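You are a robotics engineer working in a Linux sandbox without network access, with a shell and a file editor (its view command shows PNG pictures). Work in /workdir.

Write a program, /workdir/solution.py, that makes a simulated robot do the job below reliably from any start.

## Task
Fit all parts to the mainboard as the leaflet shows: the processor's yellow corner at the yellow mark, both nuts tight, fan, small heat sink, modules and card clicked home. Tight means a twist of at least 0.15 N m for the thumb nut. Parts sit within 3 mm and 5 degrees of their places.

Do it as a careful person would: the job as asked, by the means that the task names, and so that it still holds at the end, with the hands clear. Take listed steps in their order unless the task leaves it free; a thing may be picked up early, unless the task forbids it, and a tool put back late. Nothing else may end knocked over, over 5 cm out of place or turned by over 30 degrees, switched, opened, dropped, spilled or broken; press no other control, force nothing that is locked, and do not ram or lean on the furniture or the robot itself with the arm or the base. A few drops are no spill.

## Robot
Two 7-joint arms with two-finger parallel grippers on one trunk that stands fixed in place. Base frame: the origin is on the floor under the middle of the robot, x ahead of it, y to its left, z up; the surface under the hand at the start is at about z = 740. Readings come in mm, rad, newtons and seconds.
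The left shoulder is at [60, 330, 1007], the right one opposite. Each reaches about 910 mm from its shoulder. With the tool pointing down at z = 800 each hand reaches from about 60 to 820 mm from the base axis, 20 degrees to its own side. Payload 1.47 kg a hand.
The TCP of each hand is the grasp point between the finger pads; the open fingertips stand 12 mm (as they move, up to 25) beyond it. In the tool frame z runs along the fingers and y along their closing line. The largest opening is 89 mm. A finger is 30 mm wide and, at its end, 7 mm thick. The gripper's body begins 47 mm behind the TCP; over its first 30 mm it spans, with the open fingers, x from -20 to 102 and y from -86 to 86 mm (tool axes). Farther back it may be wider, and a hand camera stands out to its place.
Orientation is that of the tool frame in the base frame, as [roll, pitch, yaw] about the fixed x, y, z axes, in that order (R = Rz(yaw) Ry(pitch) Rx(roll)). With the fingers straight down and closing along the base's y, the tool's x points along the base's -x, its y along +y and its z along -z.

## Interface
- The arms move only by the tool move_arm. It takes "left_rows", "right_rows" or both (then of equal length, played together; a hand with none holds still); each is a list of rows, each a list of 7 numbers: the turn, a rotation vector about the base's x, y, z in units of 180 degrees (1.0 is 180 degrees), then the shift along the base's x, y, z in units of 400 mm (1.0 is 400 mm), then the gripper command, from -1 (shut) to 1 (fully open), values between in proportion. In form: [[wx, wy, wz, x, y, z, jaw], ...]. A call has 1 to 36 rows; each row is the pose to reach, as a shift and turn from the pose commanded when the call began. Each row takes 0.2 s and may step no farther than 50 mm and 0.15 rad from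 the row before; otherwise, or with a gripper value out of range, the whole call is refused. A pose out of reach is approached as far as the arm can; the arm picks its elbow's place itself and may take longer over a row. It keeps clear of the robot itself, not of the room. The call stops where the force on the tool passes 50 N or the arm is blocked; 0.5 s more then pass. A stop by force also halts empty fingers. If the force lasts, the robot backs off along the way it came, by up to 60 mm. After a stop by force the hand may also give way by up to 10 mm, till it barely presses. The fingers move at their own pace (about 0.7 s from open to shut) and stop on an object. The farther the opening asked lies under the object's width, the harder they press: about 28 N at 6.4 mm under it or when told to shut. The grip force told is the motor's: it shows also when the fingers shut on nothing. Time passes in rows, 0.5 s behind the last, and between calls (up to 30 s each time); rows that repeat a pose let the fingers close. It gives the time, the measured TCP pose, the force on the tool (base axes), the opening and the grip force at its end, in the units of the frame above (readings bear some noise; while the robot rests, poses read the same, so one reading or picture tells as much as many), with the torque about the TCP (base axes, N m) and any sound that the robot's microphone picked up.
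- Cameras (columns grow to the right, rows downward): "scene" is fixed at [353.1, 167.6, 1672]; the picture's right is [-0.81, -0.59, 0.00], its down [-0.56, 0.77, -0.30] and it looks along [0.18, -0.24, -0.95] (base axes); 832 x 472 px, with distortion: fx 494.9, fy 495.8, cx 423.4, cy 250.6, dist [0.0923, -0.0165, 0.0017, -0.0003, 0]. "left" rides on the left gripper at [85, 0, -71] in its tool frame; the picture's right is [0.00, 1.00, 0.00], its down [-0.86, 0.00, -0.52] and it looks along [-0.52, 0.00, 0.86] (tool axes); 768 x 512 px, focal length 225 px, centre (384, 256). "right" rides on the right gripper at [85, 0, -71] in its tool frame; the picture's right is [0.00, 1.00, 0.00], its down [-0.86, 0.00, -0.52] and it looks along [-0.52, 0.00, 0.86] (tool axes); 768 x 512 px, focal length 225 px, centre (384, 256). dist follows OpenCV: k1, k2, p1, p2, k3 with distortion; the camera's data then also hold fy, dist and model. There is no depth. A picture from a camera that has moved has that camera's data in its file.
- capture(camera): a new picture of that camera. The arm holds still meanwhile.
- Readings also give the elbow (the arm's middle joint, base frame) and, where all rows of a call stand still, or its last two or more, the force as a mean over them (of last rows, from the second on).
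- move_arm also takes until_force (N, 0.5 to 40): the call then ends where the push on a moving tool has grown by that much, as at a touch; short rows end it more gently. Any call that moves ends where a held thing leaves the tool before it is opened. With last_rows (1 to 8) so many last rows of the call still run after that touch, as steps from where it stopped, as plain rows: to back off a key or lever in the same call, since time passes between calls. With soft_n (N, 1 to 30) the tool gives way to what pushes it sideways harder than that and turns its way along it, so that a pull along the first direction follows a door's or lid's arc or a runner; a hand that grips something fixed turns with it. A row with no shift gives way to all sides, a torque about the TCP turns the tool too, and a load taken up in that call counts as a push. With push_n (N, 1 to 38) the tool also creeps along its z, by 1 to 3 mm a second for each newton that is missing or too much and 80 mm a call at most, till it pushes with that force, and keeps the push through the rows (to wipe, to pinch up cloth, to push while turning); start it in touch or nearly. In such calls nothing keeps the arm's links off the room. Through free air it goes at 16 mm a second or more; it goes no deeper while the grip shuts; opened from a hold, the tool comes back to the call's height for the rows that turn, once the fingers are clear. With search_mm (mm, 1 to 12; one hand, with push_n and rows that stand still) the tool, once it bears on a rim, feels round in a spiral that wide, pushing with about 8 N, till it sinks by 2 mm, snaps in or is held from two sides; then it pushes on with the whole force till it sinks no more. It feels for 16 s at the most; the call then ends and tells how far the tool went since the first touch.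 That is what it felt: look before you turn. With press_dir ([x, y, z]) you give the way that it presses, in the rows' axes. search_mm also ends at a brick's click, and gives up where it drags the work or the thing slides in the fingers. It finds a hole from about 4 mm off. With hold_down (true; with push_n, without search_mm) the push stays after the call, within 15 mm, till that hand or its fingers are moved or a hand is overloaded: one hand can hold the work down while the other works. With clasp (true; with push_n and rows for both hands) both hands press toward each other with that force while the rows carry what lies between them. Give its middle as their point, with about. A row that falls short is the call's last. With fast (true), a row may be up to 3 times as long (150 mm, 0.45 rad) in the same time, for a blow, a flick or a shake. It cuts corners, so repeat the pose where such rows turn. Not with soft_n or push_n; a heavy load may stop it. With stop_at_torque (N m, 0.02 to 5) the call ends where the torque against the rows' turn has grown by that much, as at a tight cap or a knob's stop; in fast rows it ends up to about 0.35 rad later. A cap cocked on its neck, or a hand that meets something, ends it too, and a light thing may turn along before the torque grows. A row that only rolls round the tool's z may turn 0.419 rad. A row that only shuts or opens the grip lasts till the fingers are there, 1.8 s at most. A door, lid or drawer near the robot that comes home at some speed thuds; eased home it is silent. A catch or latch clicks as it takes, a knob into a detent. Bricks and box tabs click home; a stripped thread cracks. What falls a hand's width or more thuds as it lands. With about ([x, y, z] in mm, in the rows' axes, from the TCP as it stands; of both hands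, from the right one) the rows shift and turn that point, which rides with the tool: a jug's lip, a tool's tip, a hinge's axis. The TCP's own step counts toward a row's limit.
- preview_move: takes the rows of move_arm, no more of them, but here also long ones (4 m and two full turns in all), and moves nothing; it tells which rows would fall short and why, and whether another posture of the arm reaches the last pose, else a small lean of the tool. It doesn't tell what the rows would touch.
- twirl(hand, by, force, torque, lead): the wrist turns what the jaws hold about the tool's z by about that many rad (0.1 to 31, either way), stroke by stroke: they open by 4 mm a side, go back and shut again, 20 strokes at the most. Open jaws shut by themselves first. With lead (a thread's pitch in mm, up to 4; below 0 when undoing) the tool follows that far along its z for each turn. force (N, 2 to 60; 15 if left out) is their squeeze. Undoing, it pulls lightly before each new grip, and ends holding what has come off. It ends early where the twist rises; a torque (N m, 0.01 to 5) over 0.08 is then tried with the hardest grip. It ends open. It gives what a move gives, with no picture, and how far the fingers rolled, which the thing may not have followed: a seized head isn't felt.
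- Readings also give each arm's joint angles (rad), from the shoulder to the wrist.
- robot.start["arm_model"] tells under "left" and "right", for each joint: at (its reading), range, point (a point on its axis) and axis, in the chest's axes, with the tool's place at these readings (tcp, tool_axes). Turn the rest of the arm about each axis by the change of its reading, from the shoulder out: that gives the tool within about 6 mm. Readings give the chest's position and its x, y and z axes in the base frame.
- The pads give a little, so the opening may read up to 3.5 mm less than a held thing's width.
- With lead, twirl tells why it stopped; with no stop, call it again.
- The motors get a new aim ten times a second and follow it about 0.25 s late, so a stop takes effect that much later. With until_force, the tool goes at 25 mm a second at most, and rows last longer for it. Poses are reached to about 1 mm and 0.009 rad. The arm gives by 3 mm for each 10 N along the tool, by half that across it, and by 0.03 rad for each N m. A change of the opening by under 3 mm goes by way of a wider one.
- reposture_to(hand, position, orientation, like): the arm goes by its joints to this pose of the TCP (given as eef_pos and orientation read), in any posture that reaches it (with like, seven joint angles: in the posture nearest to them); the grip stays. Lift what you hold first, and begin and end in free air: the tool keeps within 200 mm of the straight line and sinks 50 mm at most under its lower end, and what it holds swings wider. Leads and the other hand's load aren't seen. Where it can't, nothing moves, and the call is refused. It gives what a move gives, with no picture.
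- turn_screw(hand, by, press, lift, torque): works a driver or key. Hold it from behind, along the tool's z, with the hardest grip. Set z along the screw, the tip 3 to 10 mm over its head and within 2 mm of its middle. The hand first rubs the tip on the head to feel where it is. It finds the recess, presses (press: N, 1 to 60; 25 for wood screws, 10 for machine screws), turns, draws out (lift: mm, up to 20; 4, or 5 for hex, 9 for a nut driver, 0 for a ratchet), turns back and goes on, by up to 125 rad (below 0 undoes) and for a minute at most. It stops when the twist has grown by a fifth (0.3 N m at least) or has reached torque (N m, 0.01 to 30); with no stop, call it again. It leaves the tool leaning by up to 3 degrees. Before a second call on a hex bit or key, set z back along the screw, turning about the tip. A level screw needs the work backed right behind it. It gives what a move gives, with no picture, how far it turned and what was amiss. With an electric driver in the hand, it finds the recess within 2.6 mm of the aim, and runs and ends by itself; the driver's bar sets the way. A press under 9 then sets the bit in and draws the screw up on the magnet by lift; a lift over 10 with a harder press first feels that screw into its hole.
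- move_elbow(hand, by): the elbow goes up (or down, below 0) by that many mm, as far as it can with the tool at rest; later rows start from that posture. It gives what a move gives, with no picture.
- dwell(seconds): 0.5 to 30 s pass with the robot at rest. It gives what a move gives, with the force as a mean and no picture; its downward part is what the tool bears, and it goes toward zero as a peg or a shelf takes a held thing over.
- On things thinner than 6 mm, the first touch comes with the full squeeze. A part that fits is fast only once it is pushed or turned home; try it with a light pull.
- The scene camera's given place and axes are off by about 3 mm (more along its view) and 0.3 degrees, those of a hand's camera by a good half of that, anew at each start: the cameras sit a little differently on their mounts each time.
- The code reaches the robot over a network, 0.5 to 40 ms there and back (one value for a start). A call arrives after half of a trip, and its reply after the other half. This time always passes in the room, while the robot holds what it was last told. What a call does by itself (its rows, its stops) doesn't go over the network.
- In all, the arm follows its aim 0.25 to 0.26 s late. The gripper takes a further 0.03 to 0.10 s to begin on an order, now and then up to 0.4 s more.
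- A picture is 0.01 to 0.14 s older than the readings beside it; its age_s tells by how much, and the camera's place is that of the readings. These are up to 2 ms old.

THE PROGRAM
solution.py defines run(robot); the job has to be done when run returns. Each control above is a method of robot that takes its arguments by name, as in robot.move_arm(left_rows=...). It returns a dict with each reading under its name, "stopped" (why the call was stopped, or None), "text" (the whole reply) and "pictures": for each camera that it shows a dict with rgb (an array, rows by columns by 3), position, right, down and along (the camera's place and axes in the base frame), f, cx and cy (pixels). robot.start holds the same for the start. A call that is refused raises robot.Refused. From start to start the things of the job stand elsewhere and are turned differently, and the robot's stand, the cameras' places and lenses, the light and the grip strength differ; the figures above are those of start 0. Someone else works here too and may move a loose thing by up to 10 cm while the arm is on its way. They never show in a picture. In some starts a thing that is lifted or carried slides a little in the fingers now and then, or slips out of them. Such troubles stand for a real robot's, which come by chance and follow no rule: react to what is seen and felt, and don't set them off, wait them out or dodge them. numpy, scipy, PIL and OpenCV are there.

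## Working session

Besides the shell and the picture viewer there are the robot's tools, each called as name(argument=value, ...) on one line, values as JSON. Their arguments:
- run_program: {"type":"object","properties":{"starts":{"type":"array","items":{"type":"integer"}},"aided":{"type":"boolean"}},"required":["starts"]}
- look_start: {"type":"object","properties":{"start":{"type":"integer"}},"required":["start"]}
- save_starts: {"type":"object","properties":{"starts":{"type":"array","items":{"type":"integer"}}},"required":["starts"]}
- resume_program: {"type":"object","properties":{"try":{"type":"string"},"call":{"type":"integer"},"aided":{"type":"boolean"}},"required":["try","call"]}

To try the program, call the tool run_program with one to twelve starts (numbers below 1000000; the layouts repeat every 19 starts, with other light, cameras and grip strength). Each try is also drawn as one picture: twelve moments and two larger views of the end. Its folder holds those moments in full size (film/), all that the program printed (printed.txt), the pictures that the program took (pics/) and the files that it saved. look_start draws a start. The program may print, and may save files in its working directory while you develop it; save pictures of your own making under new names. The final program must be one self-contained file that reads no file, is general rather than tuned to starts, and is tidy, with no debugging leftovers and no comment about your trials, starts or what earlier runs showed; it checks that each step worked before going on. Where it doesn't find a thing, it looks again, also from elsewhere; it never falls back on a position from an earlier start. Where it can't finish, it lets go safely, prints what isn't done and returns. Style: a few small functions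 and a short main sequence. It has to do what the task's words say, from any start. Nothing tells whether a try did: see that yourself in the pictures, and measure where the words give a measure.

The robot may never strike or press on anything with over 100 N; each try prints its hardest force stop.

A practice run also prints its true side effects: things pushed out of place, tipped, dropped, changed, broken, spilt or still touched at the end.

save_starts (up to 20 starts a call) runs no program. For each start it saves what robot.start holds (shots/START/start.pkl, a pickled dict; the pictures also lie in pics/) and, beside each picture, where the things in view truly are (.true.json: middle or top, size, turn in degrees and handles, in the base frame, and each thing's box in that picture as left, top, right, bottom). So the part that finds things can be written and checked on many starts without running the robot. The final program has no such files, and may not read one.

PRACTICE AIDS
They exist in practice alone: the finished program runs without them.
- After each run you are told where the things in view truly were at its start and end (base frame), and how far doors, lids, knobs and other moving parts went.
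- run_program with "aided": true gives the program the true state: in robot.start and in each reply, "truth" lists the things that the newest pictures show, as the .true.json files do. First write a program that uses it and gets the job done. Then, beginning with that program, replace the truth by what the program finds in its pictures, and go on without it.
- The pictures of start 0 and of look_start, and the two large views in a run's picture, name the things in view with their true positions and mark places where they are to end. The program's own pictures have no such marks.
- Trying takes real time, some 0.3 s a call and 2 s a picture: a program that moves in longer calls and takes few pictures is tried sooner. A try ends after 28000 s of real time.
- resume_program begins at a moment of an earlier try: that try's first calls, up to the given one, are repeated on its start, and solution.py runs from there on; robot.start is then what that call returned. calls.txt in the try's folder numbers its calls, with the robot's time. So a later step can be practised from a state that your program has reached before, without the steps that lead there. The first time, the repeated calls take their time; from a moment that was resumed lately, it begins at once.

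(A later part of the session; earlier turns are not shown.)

run_program(starts=[255,265,266,268,270,271,272,273,274,275,282,283])

```text
start 255: the program ran to its end; ended at 902 s after 703 calls; force stops 0; side effects: none; picture: runs/039_start255/film.png
truly, at the start (base frame, mm): mainboard middle [662.0, 79.0, 762.0], turned -92.0 degrees; processor middle [539.0, -97.0, 761.0], turned -71.0 degrees; large heat sink middle [781.0, -75.0, 755.0], turned -163.0 degrees; clock cell middle [588.0, -78.0, 758.0], turned -71.0 degrees; thumb nut middle [549.0, -151.0, 764.0], turned -71.0 degrees; thumb nut middle [592.0, -136.0, 764.0], turned -71.0 degrees; processor fan middle [788.0, 231.0, 747.0], turned -162.0 degrees; small heat sink middle [723.0, 213.0, 749.0], turned 179.0 degrees; flash module middle [640.0, -88.0, 767.0], turned -71.0 degrees; video card middle [597.0, 218.0, 777.0], turned -8.0 degrees; memory module middle [607.0, 290.0, 764.0], turned -8.0 degrees; memory module middle [602.0, 256.0, 764.0], turned -8.0 degrees; card holder middle [602.0, 256.0, 749.0], turned -98.0 degrees; parts holder middle [588.0, -106.0, 751.0], turned -71.0 degrees; blue lead middle [567.0, -273.0, 742.0]; large red button middle [608.0, 510.0, 755.0], turned -90.0 degrees
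truly, at the end (base frame, mm): mainboard middle [662.0, 80.0, 762.0], turned -92.0 degrees; large heat sink middle [679.0, 79.0, 782.0], turned -92.0 degrees; clock cell middle [722.0, 145.0, 766.0], turned -92.0 degrees; thumb nut middle [682.0, 129.0, 789.0], turned -4.0 degrees; thumb nut middle [678.0, 29.0, 790.0], turned 105.0 degrees; processor fan middle [679.0, 79.0, 799.0], turned 88.0 degrees; small heat sink middle [649.0, 146.0, 766.0], turned 178.0 degrees; flash module middle [717.0, 9.0, 776.0], turned -92.0 degrees; video card middle [731.0, 77.0, 786.0], turned -92.0 degrees; memory module middle [595.0, 82.0, 773.0], turned -92.0 degrees; memory module middle [618.0, 81.0, 773.0], turned -92.0 degrees; blue lead middle [567.0, -273.0, 742.0]; red lead middle [567.0, -388.0, 742.0]; card holder middle [602.0, 256.0, 749.0], turned -98.0 degrees; blue plug middle [690.0, -312.0, 746.0], turned -90.0 degrees; red plug middle [690.0, -349.0, 746.0], turned -90.0 degrees
All parts are fitted, the nuts are tight and 6 catches hold.

start 265: the program ran to its end; ended at 859 s after 660 calls; force stops 0; side effects: none; picture: runs/039_start265/film.png
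truly, at the start (base frame, mm): mainboard middle [561.0, -38.0, 762.0], turned -91.0 degrees; processor middle [454.0, -224.0, 761.0], turned -70.0 degrees; large heat sink middle [719.0, -234.0, 755.0], turned -43.0 degrees; clock cell middle [502.0, -205.0, 758.0], turned -70.0 degrees; thumb nut middle [465.0, -278.0, 764.0], turned -70.0 degrees; thumb nut middle [508.0, -262.0, 764.0], turned -70.0 degrees; processor fan middle [723.0, 146.0, 747.0], turned 35.0 degrees; small heat sink middle [638.0, 106.0, 749.0], turned -59.0 degrees; flash module middle [554.0, -213.0, 767.0], turned -70.0 degrees; video card middle [504.0, 105.0, 777.0], turned -3.0 degrees; memory module middle [508.0, 178.0, 764.0], turned -3.0 degrees; memory module middle [506.0, 143.0, 764.0], turned -3.0 degrees; parts holder middle [504.0, -232.0, 751.0], turned -70.0 degrees; blue plug middle [591.0, -334.0, 746.0], turned -90.0 degrees; blue lead middle [468.0, -373.0, 742.0]; blue plug middle [591.0, -412.0, 746.0], turned -90.0 degrees
truly, at the end (base frame, mm): mainboard middle [560.0, -38.0, 762.0], turned -91.0 degrees; large heat sink middle [579.0, -37.0, 782.0], turned 89.0 degrees; clock cell middle [620.0, 29.0, 766.0], turned -91.0 degrees; thumb nut middle [580.0, 12.0, 789.0], turned 79.0 degrees; thumb nut middle [577.0, -88.0, 789.0], turned 66.0 degrees; processor fan middle [579.0, -37.0, 799.0], turned -2.0 degrees; small heat sink middle [547.0, 28.0, 766.0], turned -2.0 degrees; flash module middle [617.0, -108.0, 776.0], turned 89.0 degrees; video card middle [630.0, -39.0, 786.0], turned -92.0 degrees; memory module middle [493.0, -36.0, 773.0], turned -91.0 degrees; memory module middle [518.0, -37.0, 774.0], turned -91.0 degrees; blue lead middle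 [468.0, -373.0, 742.0]; large red button middle [508.0, 410.0, 755.0], turned -90.0 degrees; parts holder middle [504.0, -231.0, 751.0], turned -70.0 degrees; large blue button middle [508.0, 470.0, 755.0], turned -90.0 degrees; red lead middle [467.0, -487.0, 742.0]
All parts are fitted, the nuts are tight and 6 catches hold.

start 266: the program ran to its end; ended at 2453 s after 1168 calls; force stops 0; side effects: none; picture: runs/039_start266/film.png
truly, at the start (base frame, mm): mainboard middle [491.0, -30.0, 762.0], turned 9.0 degrees; processor middle [435.0, -230.0, 761.0], turned -73.0 degrees; large heat sink middle [653.0, -185.0, 755.0], turned -75.0 degrees; clock cell middle [484.0, -213.0, 758.0], turned -73.0 degrees; thumb nut middle [443.0, -284.0, 764.0], turned -73.0 degrees; thumb nut middle [487.0, -271.0, 764.0], turned -73.0 degrees; processor fan middle [725.0, 149.0, 747.0], turned -12.0 degrees; small heat sink middle [664.0, 62.0, 749.0], turned 154.0 degrees; flash module middle [536.0, -225.0, 767.0], turned -73.0 degrees; video card middle [485.0, 115.0, 777.0], turned -3.0 degrees; memory module middle [489.0, 188.0, 764.0], turned -3.0 degrees; memory module middle [487.0, 153.0, 764.0], turned -3.0 degrees; parts holder middle [484.0, -240.0, 751.0], turned -73.0 degrees; card holder middle [487.0, 154.0, 749.0], turned -93.0 degrees; blue lead middle [468.0, -373.0, 742.0]; blue plug middle [591.0, -334.0, 746.0], turned -90.0 degrees
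truly, at the end (base frame, mm): mainboard middle [491.0, -31.0, 762.0], turned 9.0 degrees; large heat sink middle [488.0, -13.0, 782.0], turned 9.0 degrees; clock cell middle [549.0, -166.0, 746.0], turned -120.0 degrees; thumb nut middle [439.0, -21.0, 789.0], turned -10.0 degrees; thumb nut middle [537.0, -5.0, 790.0], turned 165.0 degrees; processor fan middle [488.0, -13.0, 799.0], turned 99.0 degrees; small heat sink middle [428.0, -56.0, 766.0], turned 99.0 degrees; flash module middle [549.0, 38.0, 777.0], turned -171.0 degrees; video card middle [485.0, 115.0, 777.0], turned -3.0 degrees; memory module middle [489.0, 188.0, 764.0], turned -3.0 degrees; memory module middle [487.0, 153.0, 764.0], turned -3.0 degrees; blue lead middle [468.0, -373.0, 742.0]; parts holder middle [483.0, -241.0, 751.0], turned -73.0 degrees; large red button middle [508.0, 410.0, 755.0], turned -90.0 degrees; large green button middle [568.0, 410.0, 755.0], turned -90.0 degrees; red lead middle [467.0, -487.0, 742.0]
Looking again, because the clock cell slipped out of the fingers.
Looking again, because the clock cell had to be pushed free.
Looking again, because the clock cell had to be pushed free.
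Looking again, because the clock cell had to be pushed free.
Stopped, because the clock cell cannot be found. Not done: clock cell, video card, first memory module, second memory module

start 268: the program ran to its end; ended at 903 s after 719 calls; force stops 0; side effects: none; picture: runs/039_start268/film.png
truly, at the start (base frame, mm): mainboard middle [565.0, -25.0, 762.0], turned -95.0 degrees; processor middle [424.0, -167.0, 761.0], turned -95.0 degrees; large heat sink middle [636.0, -233.0, 755.0], turned -84.0 degrees; clock cell middle [476.0, -170.0, 758.0], turned -95.0 degrees; thumb nut middle [411.0, -220.0, 764.0], turned -95.0 degrees; thumb nut middle [457.0, -224.0, 764.0], turned -95.0 degrees; processor fan middle [717.0, 125.0, 747.0], turned -82.0 degrees; small heat sink middle [637.0, 175.0, 749.0], turned 163.0 degrees; flash module middle [519.0, -199.0, 767.0], turned -95.0 degrees; video card middle [509.0, 103.0, 777.0], turned 0.0 degrees; memory module middle [510.0, 176.0, 764.0], turned 0.0 degrees; memory module middle [510.0, 141.0, 764.0], turned 0.0 degrees; parts holder middle [465.0, -195.0, 751.0], turned -95.0 degrees; card holder middle [510.0, 141.0, 749.0], turned -90.0 degrees; blue lead middle [468.0, -373.0, 742.0]; blue plug middle [591.0, -334.0, 746.0], turned -90.0 degrees
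truly, at the end (base frame, mm): mainboard middle [564.0, -25.0, 762.0], turned -95.0 degrees; large heat sink middle [581.0, -26.0, 782.0], turned -95.0 degrees; clock cell middle [628.0, 38.0, 766.0], turned -95.0 degrees; thumb nut middle [587.0, 23.0, 789.0], turned -5.0 degrees; thumb nut middle [577.0, -77.0, 790.0], turned 108.0 degrees; processor fan middle [581.0, -26.0, 799.0], turned -95.0 degrees; small heat sink middle [555.0, 42.0, 766.0], turned -95.0 degrees; flash module middle [615.0, -98.0, 776.0], turned -96.0 degrees; video card middle [633.0, -32.0, 787.0], turned -95.0 degrees; memory module middle [498.0, -19.0, 773.0], turned -96.0 degrees; memory module middle [521.0, -21.0, 773.0], turned -95.0 degrees; blue lead middle [468.0, -373.0, 742.0]; large red button middle [508.0, 410.0, 755.0], turned -90.0 degrees; parts holder middle [466.0, -195.0, 751.0], turned -95.0 degrees; blue plug middle [591.0, -334.0, 746.0], turned -90.0 degrees; red lead middle [467.0, -487.0, 742.0]
All parts are fitted, the nuts are tight and 6 catches hold.

start 270: the program ran to its end; ended at 862 s after 658 calls; force stops 0; side effects: none; picture: runs/039_start270/film.png
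truly, at the start (base frame, mm): mainboard middle [544.0, 19.0, 762.0], turned -80.0 degrees; processor middle [448.0, -136.0, 761.0], turned -91.0 degrees; large heat sink middle [680.0, -174.0, 755.0], turned 3.0 degrees; clock cell middle [500.0, -135.0, 758.0], turned -91.0 degrees; thumb nut middle [439.0, -190.0, 764.0], turned -91.0 degrees; thumb nut middle [485.0, -191.0, 764.0], turned -91.0 degrees; processor fan middle [627.0, 181.0, 747.0], turned -25.0 degrees; small heat sink middle [721.0, 148.0, 749.0], turned -57.0 degrees; flash module middle [546.0, -163.0, 767.0], turned -91.0 degrees; video card middle [476.0, 162.0, 777.0], turned -4.0 degrees; memory module middle [481.0, 235.0, 764.0], turned -4.0 degrees; memory module middle [479.0, 200.0, 764.0], turned -4.0 degrees; parts holder middle [492.0, -161.0, 751.0], turned -91.0 degrees; blue lead middle [468.0, -323.0, 742.0]; blue plug middle [591.0, -284.0, 746.0], turned -90.0 degrees; card holder middle [479.0, 200.0, 749.0], turned -94.0 degrees
truly, at the end (base frame, mm): mainboard middle [544.0, 18.0, 762.0], turned -80.0 degrees; large heat sink middle [561.0, 21.0, 782.0], turned 100.0 degrees; clock cell middle [589.0, 96.0, 766.0], turned -79.0 degrees; thumb nut middle [552.0, 71.0, 789.0], turned -157.0 degrees; thumb nut middle [570.0, -28.0, 790.0], turned 116.0 degrees; processor fan middle [561.0, 21.0, 800.0], turned -80.0 degrees; small heat sink middle [517.0, 81.0, 766.0], turned 10.0 degrees; flash module middle [613.0, -38.0, 776.0], turned -80.0 degrees; video card middle [612.0, 31.0, 787.0], turned -80.0 degrees; memory module middle [478.0, 7.0, 774.0], turned -80.0 degrees; memory module middle [502.0, 11.0, 774.0], turned -80.0 degrees; blue lead middle [468.0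, -323.0, 742.0]; card holder middle [479.0, 200.0, 749.0], turned -94.0 degrees; red lead middle [467.0, -437.0, 742.0]; parts holder middle [492.0, -161.0, 751.0], turned -91.0 degrees; blue plug middle [591.0, -284.0, 746.0], turned -90.0 degrees
All parts are fitted, the nuts are tight and 6 catches hold.

start 271: the program ran to its end; ended at 837 s after 635 calls; force stops 0; side effects: none; picture: runs/039_start271/film.png
truly, at the start (base frame, mm): mainboard middle [559.0, -33.0, 762.0], turned -99.0 degrees; processor middle [484.0, -184.0, 761.0], turned -88.0 degrees; large heat sink middle [698.0, -228.0, 755.0], turned 131.0 degrees; clock cell middle [536.0, -181.0, 758.0], turned -88.0 degrees; thumb nut middle [477.0, -238.0, 764.0], turned -88.0 degrees; thumb nut middle [523.0, -237.0, 764.0], turned -88.0 degrees; processor fan middle [618.0, 135.0, 747.0], turned 126.0 degrees; small heat sink middle [738.0, 63.0, 749.0], turned -83.0 degrees; flash module middle [583.0, -205.0, 767.0], turned -88.0 degrees; video card middle [481.0, 105.0, 777.0], turned -1.0 degrees; memory module middle [482.0, 178.0, 764.0], turned -1.0 degrees; memory module middle [482.0, 143.0, 764.0], turned -1.0 degrees; parts holder middle [529.0, -207.0, 751.0], turned -88.0 degrees; card holder middle [482.0, 143.0, 749.0], turned -91.0 degrees; blue lead middle [468.0, -373.0, 742.0]; blue plug middle [591.0, -334.0, 746.0], turned -90.0 degrees
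truly, at the end (base frame, mm): mainboard middle [559.0, -33.0, 762.0], turned -99.0 degrees; large heat sink middle [576.0, -36.0, 782.0], turned 81.0 degrees; clock cell middle [627.0, 26.0, 766.0], turned -99.0 degrees; thumb nut middle [585.0, 13.0, 789.0], turned 19.0 degrees; thumb nut middle [569.0, -85.0, 790.0], turned 151.0 degrees; processor fan middle [576.0, -35.0, 799.0], turned 81.0 degrees; small heat sink middle [554.0, 34.0, 766.0], turned -8.0 degrees; flash module middle [606.0, -109.0, 776.0], turned -99.0 degrees; video card middle [628.0, -44.0, 786.0], turned -99.0 degrees; memory module middle [493.0, -23.0, 773.0], turned -99.0 degrees; memory module middle [517.0, -27.0, 773.0], turned -99.0 degrees; blue lead middle [468.0, -373.0, 742.0]; large red button middle [508.0, 410.0, 755.0], turned -90.0 degrees; parts holder middle [528.0, -207.0, 751.0], turned -88.0 degrees; large blue button middle [508.0, 470.0, 755.0], turned -90.0 degrees; large green button middle [568.0, 410.0, 755.0], turned -90.0 degrees
All parts are fitted, the nuts are tight and 6 catches hold.

start 272: the program ran to its end; ended at 906 s after 698 calls; force stops 0; side effects: mainboard does not stay where it was left; picture: runs/039_start272/film.png
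truly, at the start (base frame, mm): mainboard middle [600.0, -29.0, 762.0], turned -86.0 degrees; processor middle [421.0, -209.0, 761.0], turned -80.0 degrees; large heat sink middle [659.0, -221.0, 755.0], turned -137.0 degrees; clock cell middle [471.0, -198.0, 758.0], turned -80.0 degrees; thumb nut middle [422.0, -264.0, 764.0], turned -80.0 degrees; thumb nut middle [467.0, -256.0, 764.0], turned -80.0 degrees; processor fan middle [734.0, 161.0, 747.0], turned 95.0 degrees; small heat sink middle [741.0, 25.0, 749.0], turned 78.0 degrees; flash module middle [521.0, -216.0, 767.0], turned -80.0 degrees; video card middle [484.0, 118.0, 777.0], turned -3.0 degrees; memory module middle [488.0, 190.0, 764.0], turned -3.0 degrees; memory module middle [486.0, 155.0, 764.0], turned -3.0 degrees; parts holder middle [468.0, -225.0, 751.0], turned -80.0 degrees; card holder middle [486.0, 156.0, 749.0], turned -93.0 degrees; blue lead middle [468.0, -373.0, 742.0]; blue plug middle [591.0, -334.0, 746.0], turned -90.0 degrees
truly, at the end (base frame, mm): mainboard middle [598.0, -27.0, 762.0], turned -86.0 degrees; large heat sink middle [616.0, -25.0, 782.0], turned -87.0 degrees; clock cell middle [651.0, 45.0, 766.0], turned -86.0 degrees; thumb nut middle [613.0, 24.0, 789.0], turned 24.0 degrees; thumb nut middle [619.0, -76.0, 789.0], turned 45.0 degrees; processor fan middle [616.0, -25.0, 799.0], turned 94.0 degrees; small heat sink middle [578.0, 38.0, 766.0], turned 94.0 degrees; flash module middle [660.0, -91.0, 776.0], turned -86.0 degrees; video card middle [667.0, -22.0, 786.0], turned -86.0 degrees; memory module middle [531.0, -32.0, 773.0], turned -86.0 degrees; memory module middle [555.0, -30.0, 773.0], turned -86.0 degrees; blue lead middle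 [468.0, -373.0, 742.0]; parts holder middle [467.0, -224.0, 751.0], turned -81.0 degrees; large red button middle [508.0, 410.0, 755.0], turned -90.0 degrees; large blue button middle [508.0, 470.0, 755.0], turned -90.0 degrees; large green button middle [568.0, 410.0, 755.0], turned -90.0 degrees
All parts are fitted, the nuts are tight and 6 catches hold.

start 273: the program ran to its end; ended at 1408 s after 1027 calls; force stops 0; side effects: none; picture: runs/039_start273/film.png
truly, at the start (base frame, mm): mainboard middle [588.0, -36.0, 762.0], turned -91.0 degrees; processor middle [446.0, -191.0, 761.0], turned -98.0 degrees; large heat sink middle [680.0, -213.0, 755.0], turned 79.0 degrees; clock cell middle [497.0, -196.0, 758.0], turned -98.0 degrees; thumb nut middle [430.0, -243.0, 764.0], turned -98.0 degrees; thumb nut middle [476.0, -250.0, 764.0], turned -98.0 degrees; processor fan middle [699.0, 161.0, 747.0], turned -7.0 degrees; small heat sink middle [657.0, 86.0, 749.0], turned -74.0 degrees; flash module middle [539.0, -228.0, 767.0], turned -98.0 degrees; video card middle [528.0, 103.0, 777.0], turned -9.0 degrees; memory module middle [539.0, 175.0, 764.0], turned -9.0 degrees; memory module middle [534.0, 140.0, 764.0], turned -9.0 degrees; parts holder middle [486.0, -221.0, 751.0], turned -98.0 degrees; card holder middle [534.0, 141.0, 749.0], turned -99.0 degrees; blue lead middle [468.0, -373.0, 742.0]; blue plug middle [591.0, -334.0, 746.0], turned -90.0 degrees
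truly, at the end (base frame, mm): mainboard middle [587.0, -37.0, 762.0], turned -91.0 degrees; large heat sink middle [605.0, -36.0, 782.0], turned 90.0 degrees; clock cell middle [646.0, 30.0, 767.0], turned -91.0 degrees; thumb nut middle [606.0, 13.0, 789.0], turned 38.0 degrees; thumb nut middle [604.0, -87.0, 790.0], turned 71.0 degrees; processor fan middle [605.0, -36.0, 799.0], turned -1.0 degrees; small heat sink middle [573.0, 29.0, 766.0], turned -91.0 degrees; flash module middle [644.0, -106.0, 776.0], turned -91.0 degrees; video card middle [656.0, -38.0, 786.0], turned -91.0 degrees; memory module middle [520.0, -36.0, 773.0], turned -91.0 degrees; memory module middle [544.0, -36.0, 773.0], turned -91.0 degrees; blue lead middle [468.0, -373.0, 742.0]; large red button middle [508.0, 410.0, 755.0], turned -90.0 degrees; parts holder middle [485.0, -221.0, 751.0], turned -98.0 degrees; large green button middle [568.0, 410.0, 755.0], turned -90.0 degrees; red lead middle [467.0, -487.0, 742.0]
Looking again, because the processor slipped out of the fingers.
Looking again, because the large heat sink slipped out of the fingers.
Looking again, because the fan slipped out of the fingers.
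Looking again, because the second memory module slipped out of the fingers.
Looking again, because the second memory module slipped out of the fingers.
All parts are fitted, the nuts are tight and 6 catches hold.

start 274: the program ran to its end; ended at 1091 s after 778 calls; force stops 0; side effects: none; picture: runs/039_start274/film.png
truly, at the start (base frame, mm): mainboard middle [662.0, 80.0, 762.0], turned -92.0 degrees; processor middle [539.0, -97.0, 761.0], turned -71.0 degrees; large heat sink middle [781.0, -74.0, 755.0], turned -163.0 degrees; clock cell middle [588.0, -78.0, 758.0], turned -71.0 degrees; thumb nut middle [549.0, -150.0, 764.0], turned -71.0 degrees; thumb nut middle [592.0, -136.0, 764.0], turned -71.0 degrees; processor fan middle [788.0, 231.0, 747.0], turned -162.0 degrees; small heat sink middle [723.0, 213.0, 749.0], turned 179.0 degrees; flash module middle [640.0, -88.0, 767.0], turned -71.0 degrees; video card middle [597.0, 219.0, 777.0], turned -8.0 degrees; memory module middle [607.0, 291.0, 764.0], turned -8.0 degrees; memory module middle [602.0, 256.0, 764.0], turned -8.0 degrees; parts holder middle [589.0, -105.0, 751.0], turned -71.0 degrees; blue lead middle [568.0, -273.0, 742.0]; card holder middle [602.0, 257.0, 749.0], turned -98.0 degrees; blue plug middle [691.0, -234.0, 746.0], turned -90.0 degrees
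truly, at the end (base frame, mm): mainboard middle [662.0, 81.0, 762.0], turned -92.0 degrees; large heat sink middle [679.0, 81.0, 782.0], turned -92.0 degrees; clock cell middle [722.0, 146.0, 766.0], turned -92.0 degrees; thumb nut middle [682.0, 130.0, 789.0], turned -2.0 degrees; thumb nut middle [678.0, 30.0, 790.0], turned -166.0 degrees; processor fan middle [679.0, 81.0, 799.0], turned 88.0 degrees; small heat sink middle [649.0, 147.0, 766.0], turned 178.0 degrees; flash module middle [717.0, 11.0, 776.0], turned -92.0 degrees; video card middle [731.0, 78.0, 786.0], turned -92.0 degrees; memory module middle [594.0, 84.0, 773.0], turned -92.0 degrees; memory module middle [619.0, 82.0, 774.0], turned -93.0 degrees; blue lead middle [568.0, -273.0, 742.0]; red lead middle [567.0, -387.0, 742.0]; card holder middle [602.0, 257.0, 749.0], turned -98.0 degrees; large red button middle [608.0, 510.0, 755.0], turned -90.0 degrees; blue plug middle [691.0, -312.0, 746.0], turned -90.0 degrees
Looking again, because the processor slipped out of the fingers.
Looking again, because the processor slipped out of the fingers.
Looking again, because the fingers missed the processor.
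Looking again, because the large heat sink slipped out of the fingers.
All parts are fitted, the nuts are tight and 6 catches hold.

start 275: the program ran to its end; ended at 920 s after 724 calls; force stops 0; side effects: none; picture: runs/039_start275/film.png
truly, at the start (base frame, mm): mainboard middle [624.0, 24.0, 762.0], turned -92.0 degrees; processor middle [504.0, -170.0, 761.0], turned -97.0 degrees; large heat sink middle [711.0, -166.0, 755.0], turned 38.0 degrees; clock cell middle [556.0, -174.0, 758.0], turned -97.0 degrees; thumb nut middle [489.0, -223.0, 764.0], turned -97.0 degrees; thumb nut middle [535.0, -228.0, 764.0], turned -97.0 degrees; processor fan middle [744.0, 211.0, 747.0], turned 102.0 degrees; small heat sink middle [791.0, -11.0, 749.0], turned 158.0 degrees; flash module middle [598.0, -206.0, 767.0], turned -97.0 degrees; video card middle [613.0, 175.0, 777.0], turned -1.0 degrees; memory module middle [614.0, 248.0, 764.0], turned -1.0 degrees; memory module middle [614.0, 213.0, 764.0], turned -1.0 degrees; card holder middle [614.0, 213.0, 749.0], turned -91.0 degrees; large red button middle [558.0, 460.0, 755.0], turned -90.0 degrees; parts holder middle [545.0, -199.0, 751.0], turned -97.0 degrees; large green button middle [618.0, 460.0, 755.0], turned -90.0 degrees
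truly, at the end (base frame, mm): mainboard middle [623.0, 24.0, 762.0], turned -92.0 degrees; large heat sink middle [641.0, 22.0, 782.0], turned 88.0 degrees; clock cell middle [683.0, 89.0, 766.0], turned -92.0 degrees; thumb nut middle [643.0, 73.0, 789.0], turned -100.0 degrees; thumb nut middle [640.0, -27.0, 790.0], turned -163.0 degrees; processor fan middle [641.0, 23.0, 800.0], turned -2.0 degrees; small heat sink middle [611.0, 90.0, 766.0], turned 179.0 degrees; flash module middle [679.0, -46.0, 776.0], turned -92.0 degrees; video card middle [693.0, 22.0, 786.0], turned -92.0 degrees; memory module middle [556.0, 26.0, 773.0], turned -92.0 degrees; memory module middle [580.0, 25.0, 773.0], turned -92.0 degrees; blue lead middle [517.0, -323.0, 742.0]; red lead middle [517.0, -438.0, 742.0]; parts holder middle [544.0, -199.0, 751.0], turned -97.0 degrees; large red button middle [558.0, 460.0, 755.0], turned -90.0 degrees; blue plug middle [640.0, -284.0, 746.0], turned -90.0 degrees
All parts are fitted, the nuts are tight and 6 catches hold.

start 282: the program ran to its end; ended at 877 s after 683 calls; force stops 0; side effects: none; picture: runs/039_start282/film.png
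truly, at the start (base frame, mm): mainboard middle [589.0, 20.0, 762.0], turned -95.0 degrees; processor middle [436.0, -131.0, 761.0], turned -104.0 degrees; large heat sink middle [672.0, -196.0, 755.0], turned 168.0 degrees; clock cell middle [487.0, -142.0, 758.0], turned -104.0 degrees; thumb nut middle [415.0, -181.0, 764.0], turned -104.0 degrees; thumb nut middle [460.0, -193.0, 764.0], turned -104.0 degrees; processor fan middle [682.0, 161.0, 747.0], turned 79.0 degrees; small heat sink middle [618.0, 186.0, 749.0], turned -164.0 degrees; flash module middle [525.0, -178.0, 767.0], turned -104.0 degrees; video card middle [484.0, 157.0, 777.0], turned 1.0 degrees; memory module middle [483.0, 230.0, 764.0], turned 1.0 degrees; memory module middle [483.0, 195.0, 764.0], turned 1.0 degrees; parts holder middle [473.0, -165.0, 751.0], turned -104.0 degrees; card holder middle [483.0, 195.0, 749.0], turned -89.0 degrees; blue lead middle [467.0, -323.0, 742.0]; blue plug middle [590.0, -284.0, 746.0], turned -90.0 degrees
truly, at the end (base frame, mm): mainboard middle [589.0, 20.0, 762.0], turned -95.0 degrees; large heat sink middle [606.0, 19.0, 782.0], turned 85.0 degrees; clock cell middle [651.0, 82.0, 766.0], turned -95.0 degrees; thumb nut middle [611.0, 68.0, 789.0], turned -4.0 degrees; thumb nut middle [603.0, -32.0, 790.0], turned 102.0 degrees; processor fan middle [606.0, 19.0, 799.0], turned 85.0 degrees; small heat sink middle [579.0, 87.0, 766.0], turned 175.0 degrees; flash module middle [641.0, -53.0, 776.0], turned -95.0 degrees; video card middle [658.0, 14.0, 786.0], turned -94.0 degrees; memory module middle [522.0, 25.0, 773.0], turned -95.0 degrees; memory module middle [546.0, 23.0, 773.0], turned -94.0 degrees; blue lead middle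 [467.0, -323.0, 742.0]; red lead middle [467.0, -438.0, 742.0]; card holder middle [484.0, 195.0, 749.0], turned -89.0 degrees; large red button middle [508.0, 460.0, 755.0], turned -90.0 degrees; parts holder middle [473.0, -165.0, 751.0], turned -104.0 degrees
All parts are fitted, the nuts are tight and 6 catches hold.

start 283: the program ran to its end; ended at 1087 s after 812 calls; force stops 0; side effects: none; picture: runs/039_start283/film.png
truly, at the start (base frame, mm): mainboard middle [690.0, -32.0, 762.0], turned -91.0 degrees; processor middle [504.0, -207.0, 761.0], turned -90.0 degrees; large heat sink middle [810.0, -224.0, 755.0], turned 10.0 degrees; clock cell middle [556.0, -205.0, 758.0], turned -90.0 degrees; thumb nut middle [496.0, -261.0, 764.0], turned -90.0 degrees; thumb nut middle [542.0, -261.0, 764.0], turned -90.0 degrees; processor fan middle [744.0, 121.0, 747.0], turned -160.0 degrees; small heat sink middle [831.0, 13.0, 749.0], turned -109.0 degrees; flash module middle [602.0, -231.0, 767.0], turned -90.0 degrees; video card middle [556.0, 100.0, 777.0], turned -6.0 degrees; memory module middle [563.0, 172.0, 764.0], turned -6.0 degrees; memory module middle [559.0, 138.0, 764.0], turned -6.0 degrees; parts holder middle [548.0, -231.0, 751.0], turned -90.0 degrees; blue lead middle [568.0, -373.0, 742.0]; blue plug middle [691.0, -334.0, 746.0], turned -90.0 degrees; blue plug middle [691.0, -412.0, 746.0], turned -90.0 degrees
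truly, at the end (base frame, mm): mainboard middle [689.0, -31.0, 762.0], turned -91.0 degrees; large heat sink middle [707.0, -32.0, 783.0], turned 89.0 degrees; clock cell middle [748.0, 36.0, 766.0], turned -91.0 degrees; thumb nut middle [708.0, 19.0, 789.0], turned 134.0 degrees; thumb nut middle [706.0, -81.0, 790.0], turned -120.0 degrees; processor fan middle [707.0, -32.0, 800.0], turned 90.0 degrees; small heat sink middle [675.0, 35.0, 766.0], turned -91.0 degrees; flash module middle [746.0, -100.0, 776.0], turned -91.0 degrees; video card middle [758.0, -32.0, 786.0], turned -91.0 degrees; memory module middle [622.0, -30.0, 773.0], turned -91.0 degrees; memory module middle [646.0, -30.0, 773.0], turned -91.0 degrees; parts holder middle [546.0, -231.0, 751.0], turned -90.0 degrees; blue lead middle [568.0, -373.0, 742.0]; red lead middle [567.0, -487.0, 742.0]; card holder middle [559.0, 138.0, 749.0], turned -95.0 degrees; large green button middle [668.0, 410.0, 755.0], turned -90.0 degrees
All parts are fitted, the nuts are tight and 6 catches hold.
```

```bash
cd /workdir; cmp solution.py /tmp/final_039.py && echo same; ls runs | tail -15; cat runs/039_start272/printed.txt | tail -60
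```

```text
same
038_start264
038_start267
038_start269
039_start255
039_start265
039_start266
039_start268
039_start270
039_start271
039_start272
039_start273
039_start274
039_start275
039_start282
039_start283
All parts are fitted, the nuts are tight and 6 catches hold.
```

run_program(starts=[276,277,278])

```text
start 276: the program ran to its end; ended at 913 s after 711 calls; force stops 0; side effects: none; picture: runs/040_start276/film.png
truly, at the start (base frame, mm): mainboard middle [597.0, 58.0, 762.0], turned -86.0 degrees; processor middle [504.0, -94.0, 761.0], turned -84.0 degrees; large heat sink middle [756.0, 6.0, 755.0], turned 107.0 degrees; clock cell middle [556.0, -87.0, 758.0], turned -84.0 degrees; thumb nut middle [502.0, -149.0, 764.0], turned -84.0 degrees; thumb nut middle [548.0, -144.0, 764.0], turned -84.0 degrees; processor fan middle [771.0, 231.0, 747.0], turned 26.0 degrees; small heat sink middle [783.0, 167.0, 749.0], turned 2.0 degrees; flash module middle [604.0, -108.0, 767.0], turned -84.0 degrees; video card middle [601.0, 214.0, 777.0], turned -8.0 degrees; memory module middle [611.0, 286.0, 764.0], turned -8.0 degrees; memory module middle [606.0, 251.0, 764.0], turned -8.0 degrees; card holder middle [606.0, 252.0, 749.0], turned -98.0 degrees; parts holder middle [551.0, -114.0, 751.0], turned -84.0 degrees; blue lead middle [518.0, -273.0, 742.0]; large red button middle [558.0, 510.0, 755.0], turned -90.0 degrees
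truly, at the end (base frame, mm): mainboard middle [596.0, 58.0, 762.0], turned -86.0 degrees; large heat sink middle [613.0, 60.0, 782.0], turned 94.0 degrees; clock cell middle [649.0, 129.0, 766.0], turned -86.0 degrees; thumb nut middle [610.0, 109.0, 789.0], turned -14.0 degrees; thumb nut middle [617.0, 9.0, 790.0], turned 74.0 degrees; processor fan middle [613.0, 60.0, 799.0], turned 4.0 degrees; small heat sink middle [576.0, 123.0, 766.0], turned 4.0 degrees; flash module middle [658.0, -6.0, 776.0], turned -86.0 degrees; video card middle [665.0, 63.0, 786.0], turned -86.0 degrees; memory module middle [529.0, 53.0, 773.0], turned -86.0 degrees; memory module middle [553.0, 55.0, 773.0], turned -86.0 degrees; blue lead middle [518.0, -273.0, 742.0]; red lead middle [517.0, -387.0, 742.0]; card holder middle [606.0, 252.0, 749.0], turned -99.0 degrees; blue plug middle [641.0, -312.0, 746.0], turned -90.0 degrees; red plug middle [641.0, -348.0, 746.0], turned -90.0 degrees
All parts are fitted, the nuts are tight and 6 catches hold.

start 277: the program ran to its end; ended at 970 s after 745 calls; force stops 0; side effects: none; picture: runs/040_start277/film.png
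truly, at the start (base frame, mm): mainboard middle [597.0, -83.0, 762.0], turned -98.0 degrees; processor middle [423.0, -249.0, 761.0], turned -96.0 degrees; large heat sink middle [739.0, -269.0, 755.0], turned -98.0 degrees; clock cell middle [474.0, -252.0, 758.0], turned -96.0 degrees; thumb nut middle [409.0, -302.0, 764.0], turned -96.0 degrees; thumb nut middle [455.0, -307.0, 764.0], turned -96.0 degrees; processor fan middle [733.0, 116.0, 747.0], turned 38.0 degrees; small heat sink middle [753.0, -22.0, 749.0], turned 71.0 degrees; flash module middle [518.0, -282.0, 767.0], turned -96.0 degrees; video card middle [581.0, 59.0, 777.0], turned -4.0 degrees; memory module middle [586.0, 132.0, 764.0], turned -4.0 degrees; memory module middle [584.0, 97.0, 764.0], turned -4.0 degrees; parts holder middle [464.0, -277.0, 751.0], turned -96.0 degrees; card holder middle [584.0, 97.0, 749.0], turned -94.0 degrees; large red button middle [508.0, 360.0, 755.0], turned -90.0 degrees; large green button middle [568.0, 360.0, 755.0], turned -90.0 degrees
truly, at the end (base frame, mm): mainboard middle [595.0, -81.0, 762.0], turned -98.0 degrees; large heat sink middle [613.0, -83.0, 782.0], turned -98.0 degrees; clock cell middle [662.0, -22.0, 766.0], turned -98.0 degrees; thumb nut middle [620.0, -34.0, 789.0], turned -30.0 degrees; thumb nut middle [606.0, -133.0, 790.0], turned 66.0 degrees; processor fan middle [613.0, -83.0, 799.0], turned -8.0 degrees; small heat sink middle [589.0, -14.0, 766.0], turned 81.0 degrees; flash module middle [643.0, -157.0, 776.0], turned -98.0 degrees; video card middle [664.0, -91.0, 786.0], turned -98.0 degrees; memory module middle [528.0, -72.0, 773.0], turned -98.0 degrees; memory module middle [552.0, -76.0, 773.0],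 turned -98.0 degrees; parts holder middle [465.0, -277.0, 751.0], turned -95.0 degrees; blue lead middle [468.0, -423.0, 742.0]; large green button middle [568.0, 360.0, 755.0], turned -90.0 degrees; blue plug middle [591.0, -384.0, 746.0], turned -90.0 degrees; large white button middle [628.0, 360.0, 755.0], turned -90.0 degrees
Looking again, because the processor slipped out of the fingers.
All parts are fitted, the nuts are tight and 6 catches hold.

start 278: the program ran to its end; ended at 1224 s after 897 calls; force stops 0; side effects: none; picture: runs/040_start278/film.png
truly, at the start (base frame, mm): mainboard middle [566.0, -16.0, 762.0], turned -90.0 degrees; processor middle [457.0, -175.0, 761.0], turned -78.0 degrees; large heat sink middle [676.0, -199.0, 755.0], turned -92.0 degrees; clock cell middle [508.0, -162.0, 758.0], turned -78.0 degrees; thumb nut middle [460.0, -230.0, 764.0], turned -78.0 degrees; thumb nut middle [505.0, -220.0, 764.0], turned -78.0 degrees; processor fan middle [732.0, 124.0, 747.0], turned 153.0 degrees; small heat sink middle [736.0, 17.0, 749.0], turned -45.0 degrees; flash module middle [558.0, -179.0, 767.0], turned -78.0 degrees; video card middle [521.0, 105.0, 777.0], turned -3.0 degrees; memory module middle [525.0, 178.0, 764.0], turned -3.0 degrees; memory module middle [523.0, 143.0, 764.0], turned -3.0 degrees; blue plug middle [591.0, -334.0, 746.0], turned -90.0 degrees; parts holder middle [505.0, -190.0, 751.0], turned -78.0 degrees; blue plug middle [591.0, -412.0, 746.0], turned -90.0 degrees; blue lead middle [468.0, -373.0, 742.0]
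truly, at the end (base frame, mm): mainboard middle [566.0, -16.0, 762.0], turned -90.0 degrees; large heat sink middle [583.0, -15.0, 782.0], turned -90.0 degrees; clock cell middle [624.0, 53.0, 766.0], turned -89.0 degrees; thumb nut middle [583.0, 34.0, 789.0], turned -18.0 degrees; thumb nut middle [584.0, -66.0, 790.0], turned 136.0 degrees; processor fan middle [583.0, -15.0, 799.0], turned -89.0 degrees; small heat sink middle [550.0, 50.0, 766.0], turned 1.0 degrees; flash module middle [624.0, -84.0, 776.0], turned -90.0 degrees; video card middle [635.0, -15.0, 786.0], turned -89.0 degrees; memory module middle [499.0, -16.0, 773.0], turned -90.0 degrees; memory module middle [523.0, -16.0, 773.0], turned -90.0 degrees; blue lead middle [468.0, -373.0, 742.0]; large red button middle [508.0, 410.0, 755.0], turned -90.0 degrees; parts holder middle [504.0, -190.0, 751.0], turned -78.0 degrees; large blue button middle [508.0, 470.0, 755.0], turned -90.0 degrees; large green button middle [568.0, 410.0, 755.0], turned -90.0 degrees
Looking again, because the fingers missed the fan.
Looking again, because the fan did not go in.
All parts are fitted, the nuts are tight and 6 catches hold.
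```

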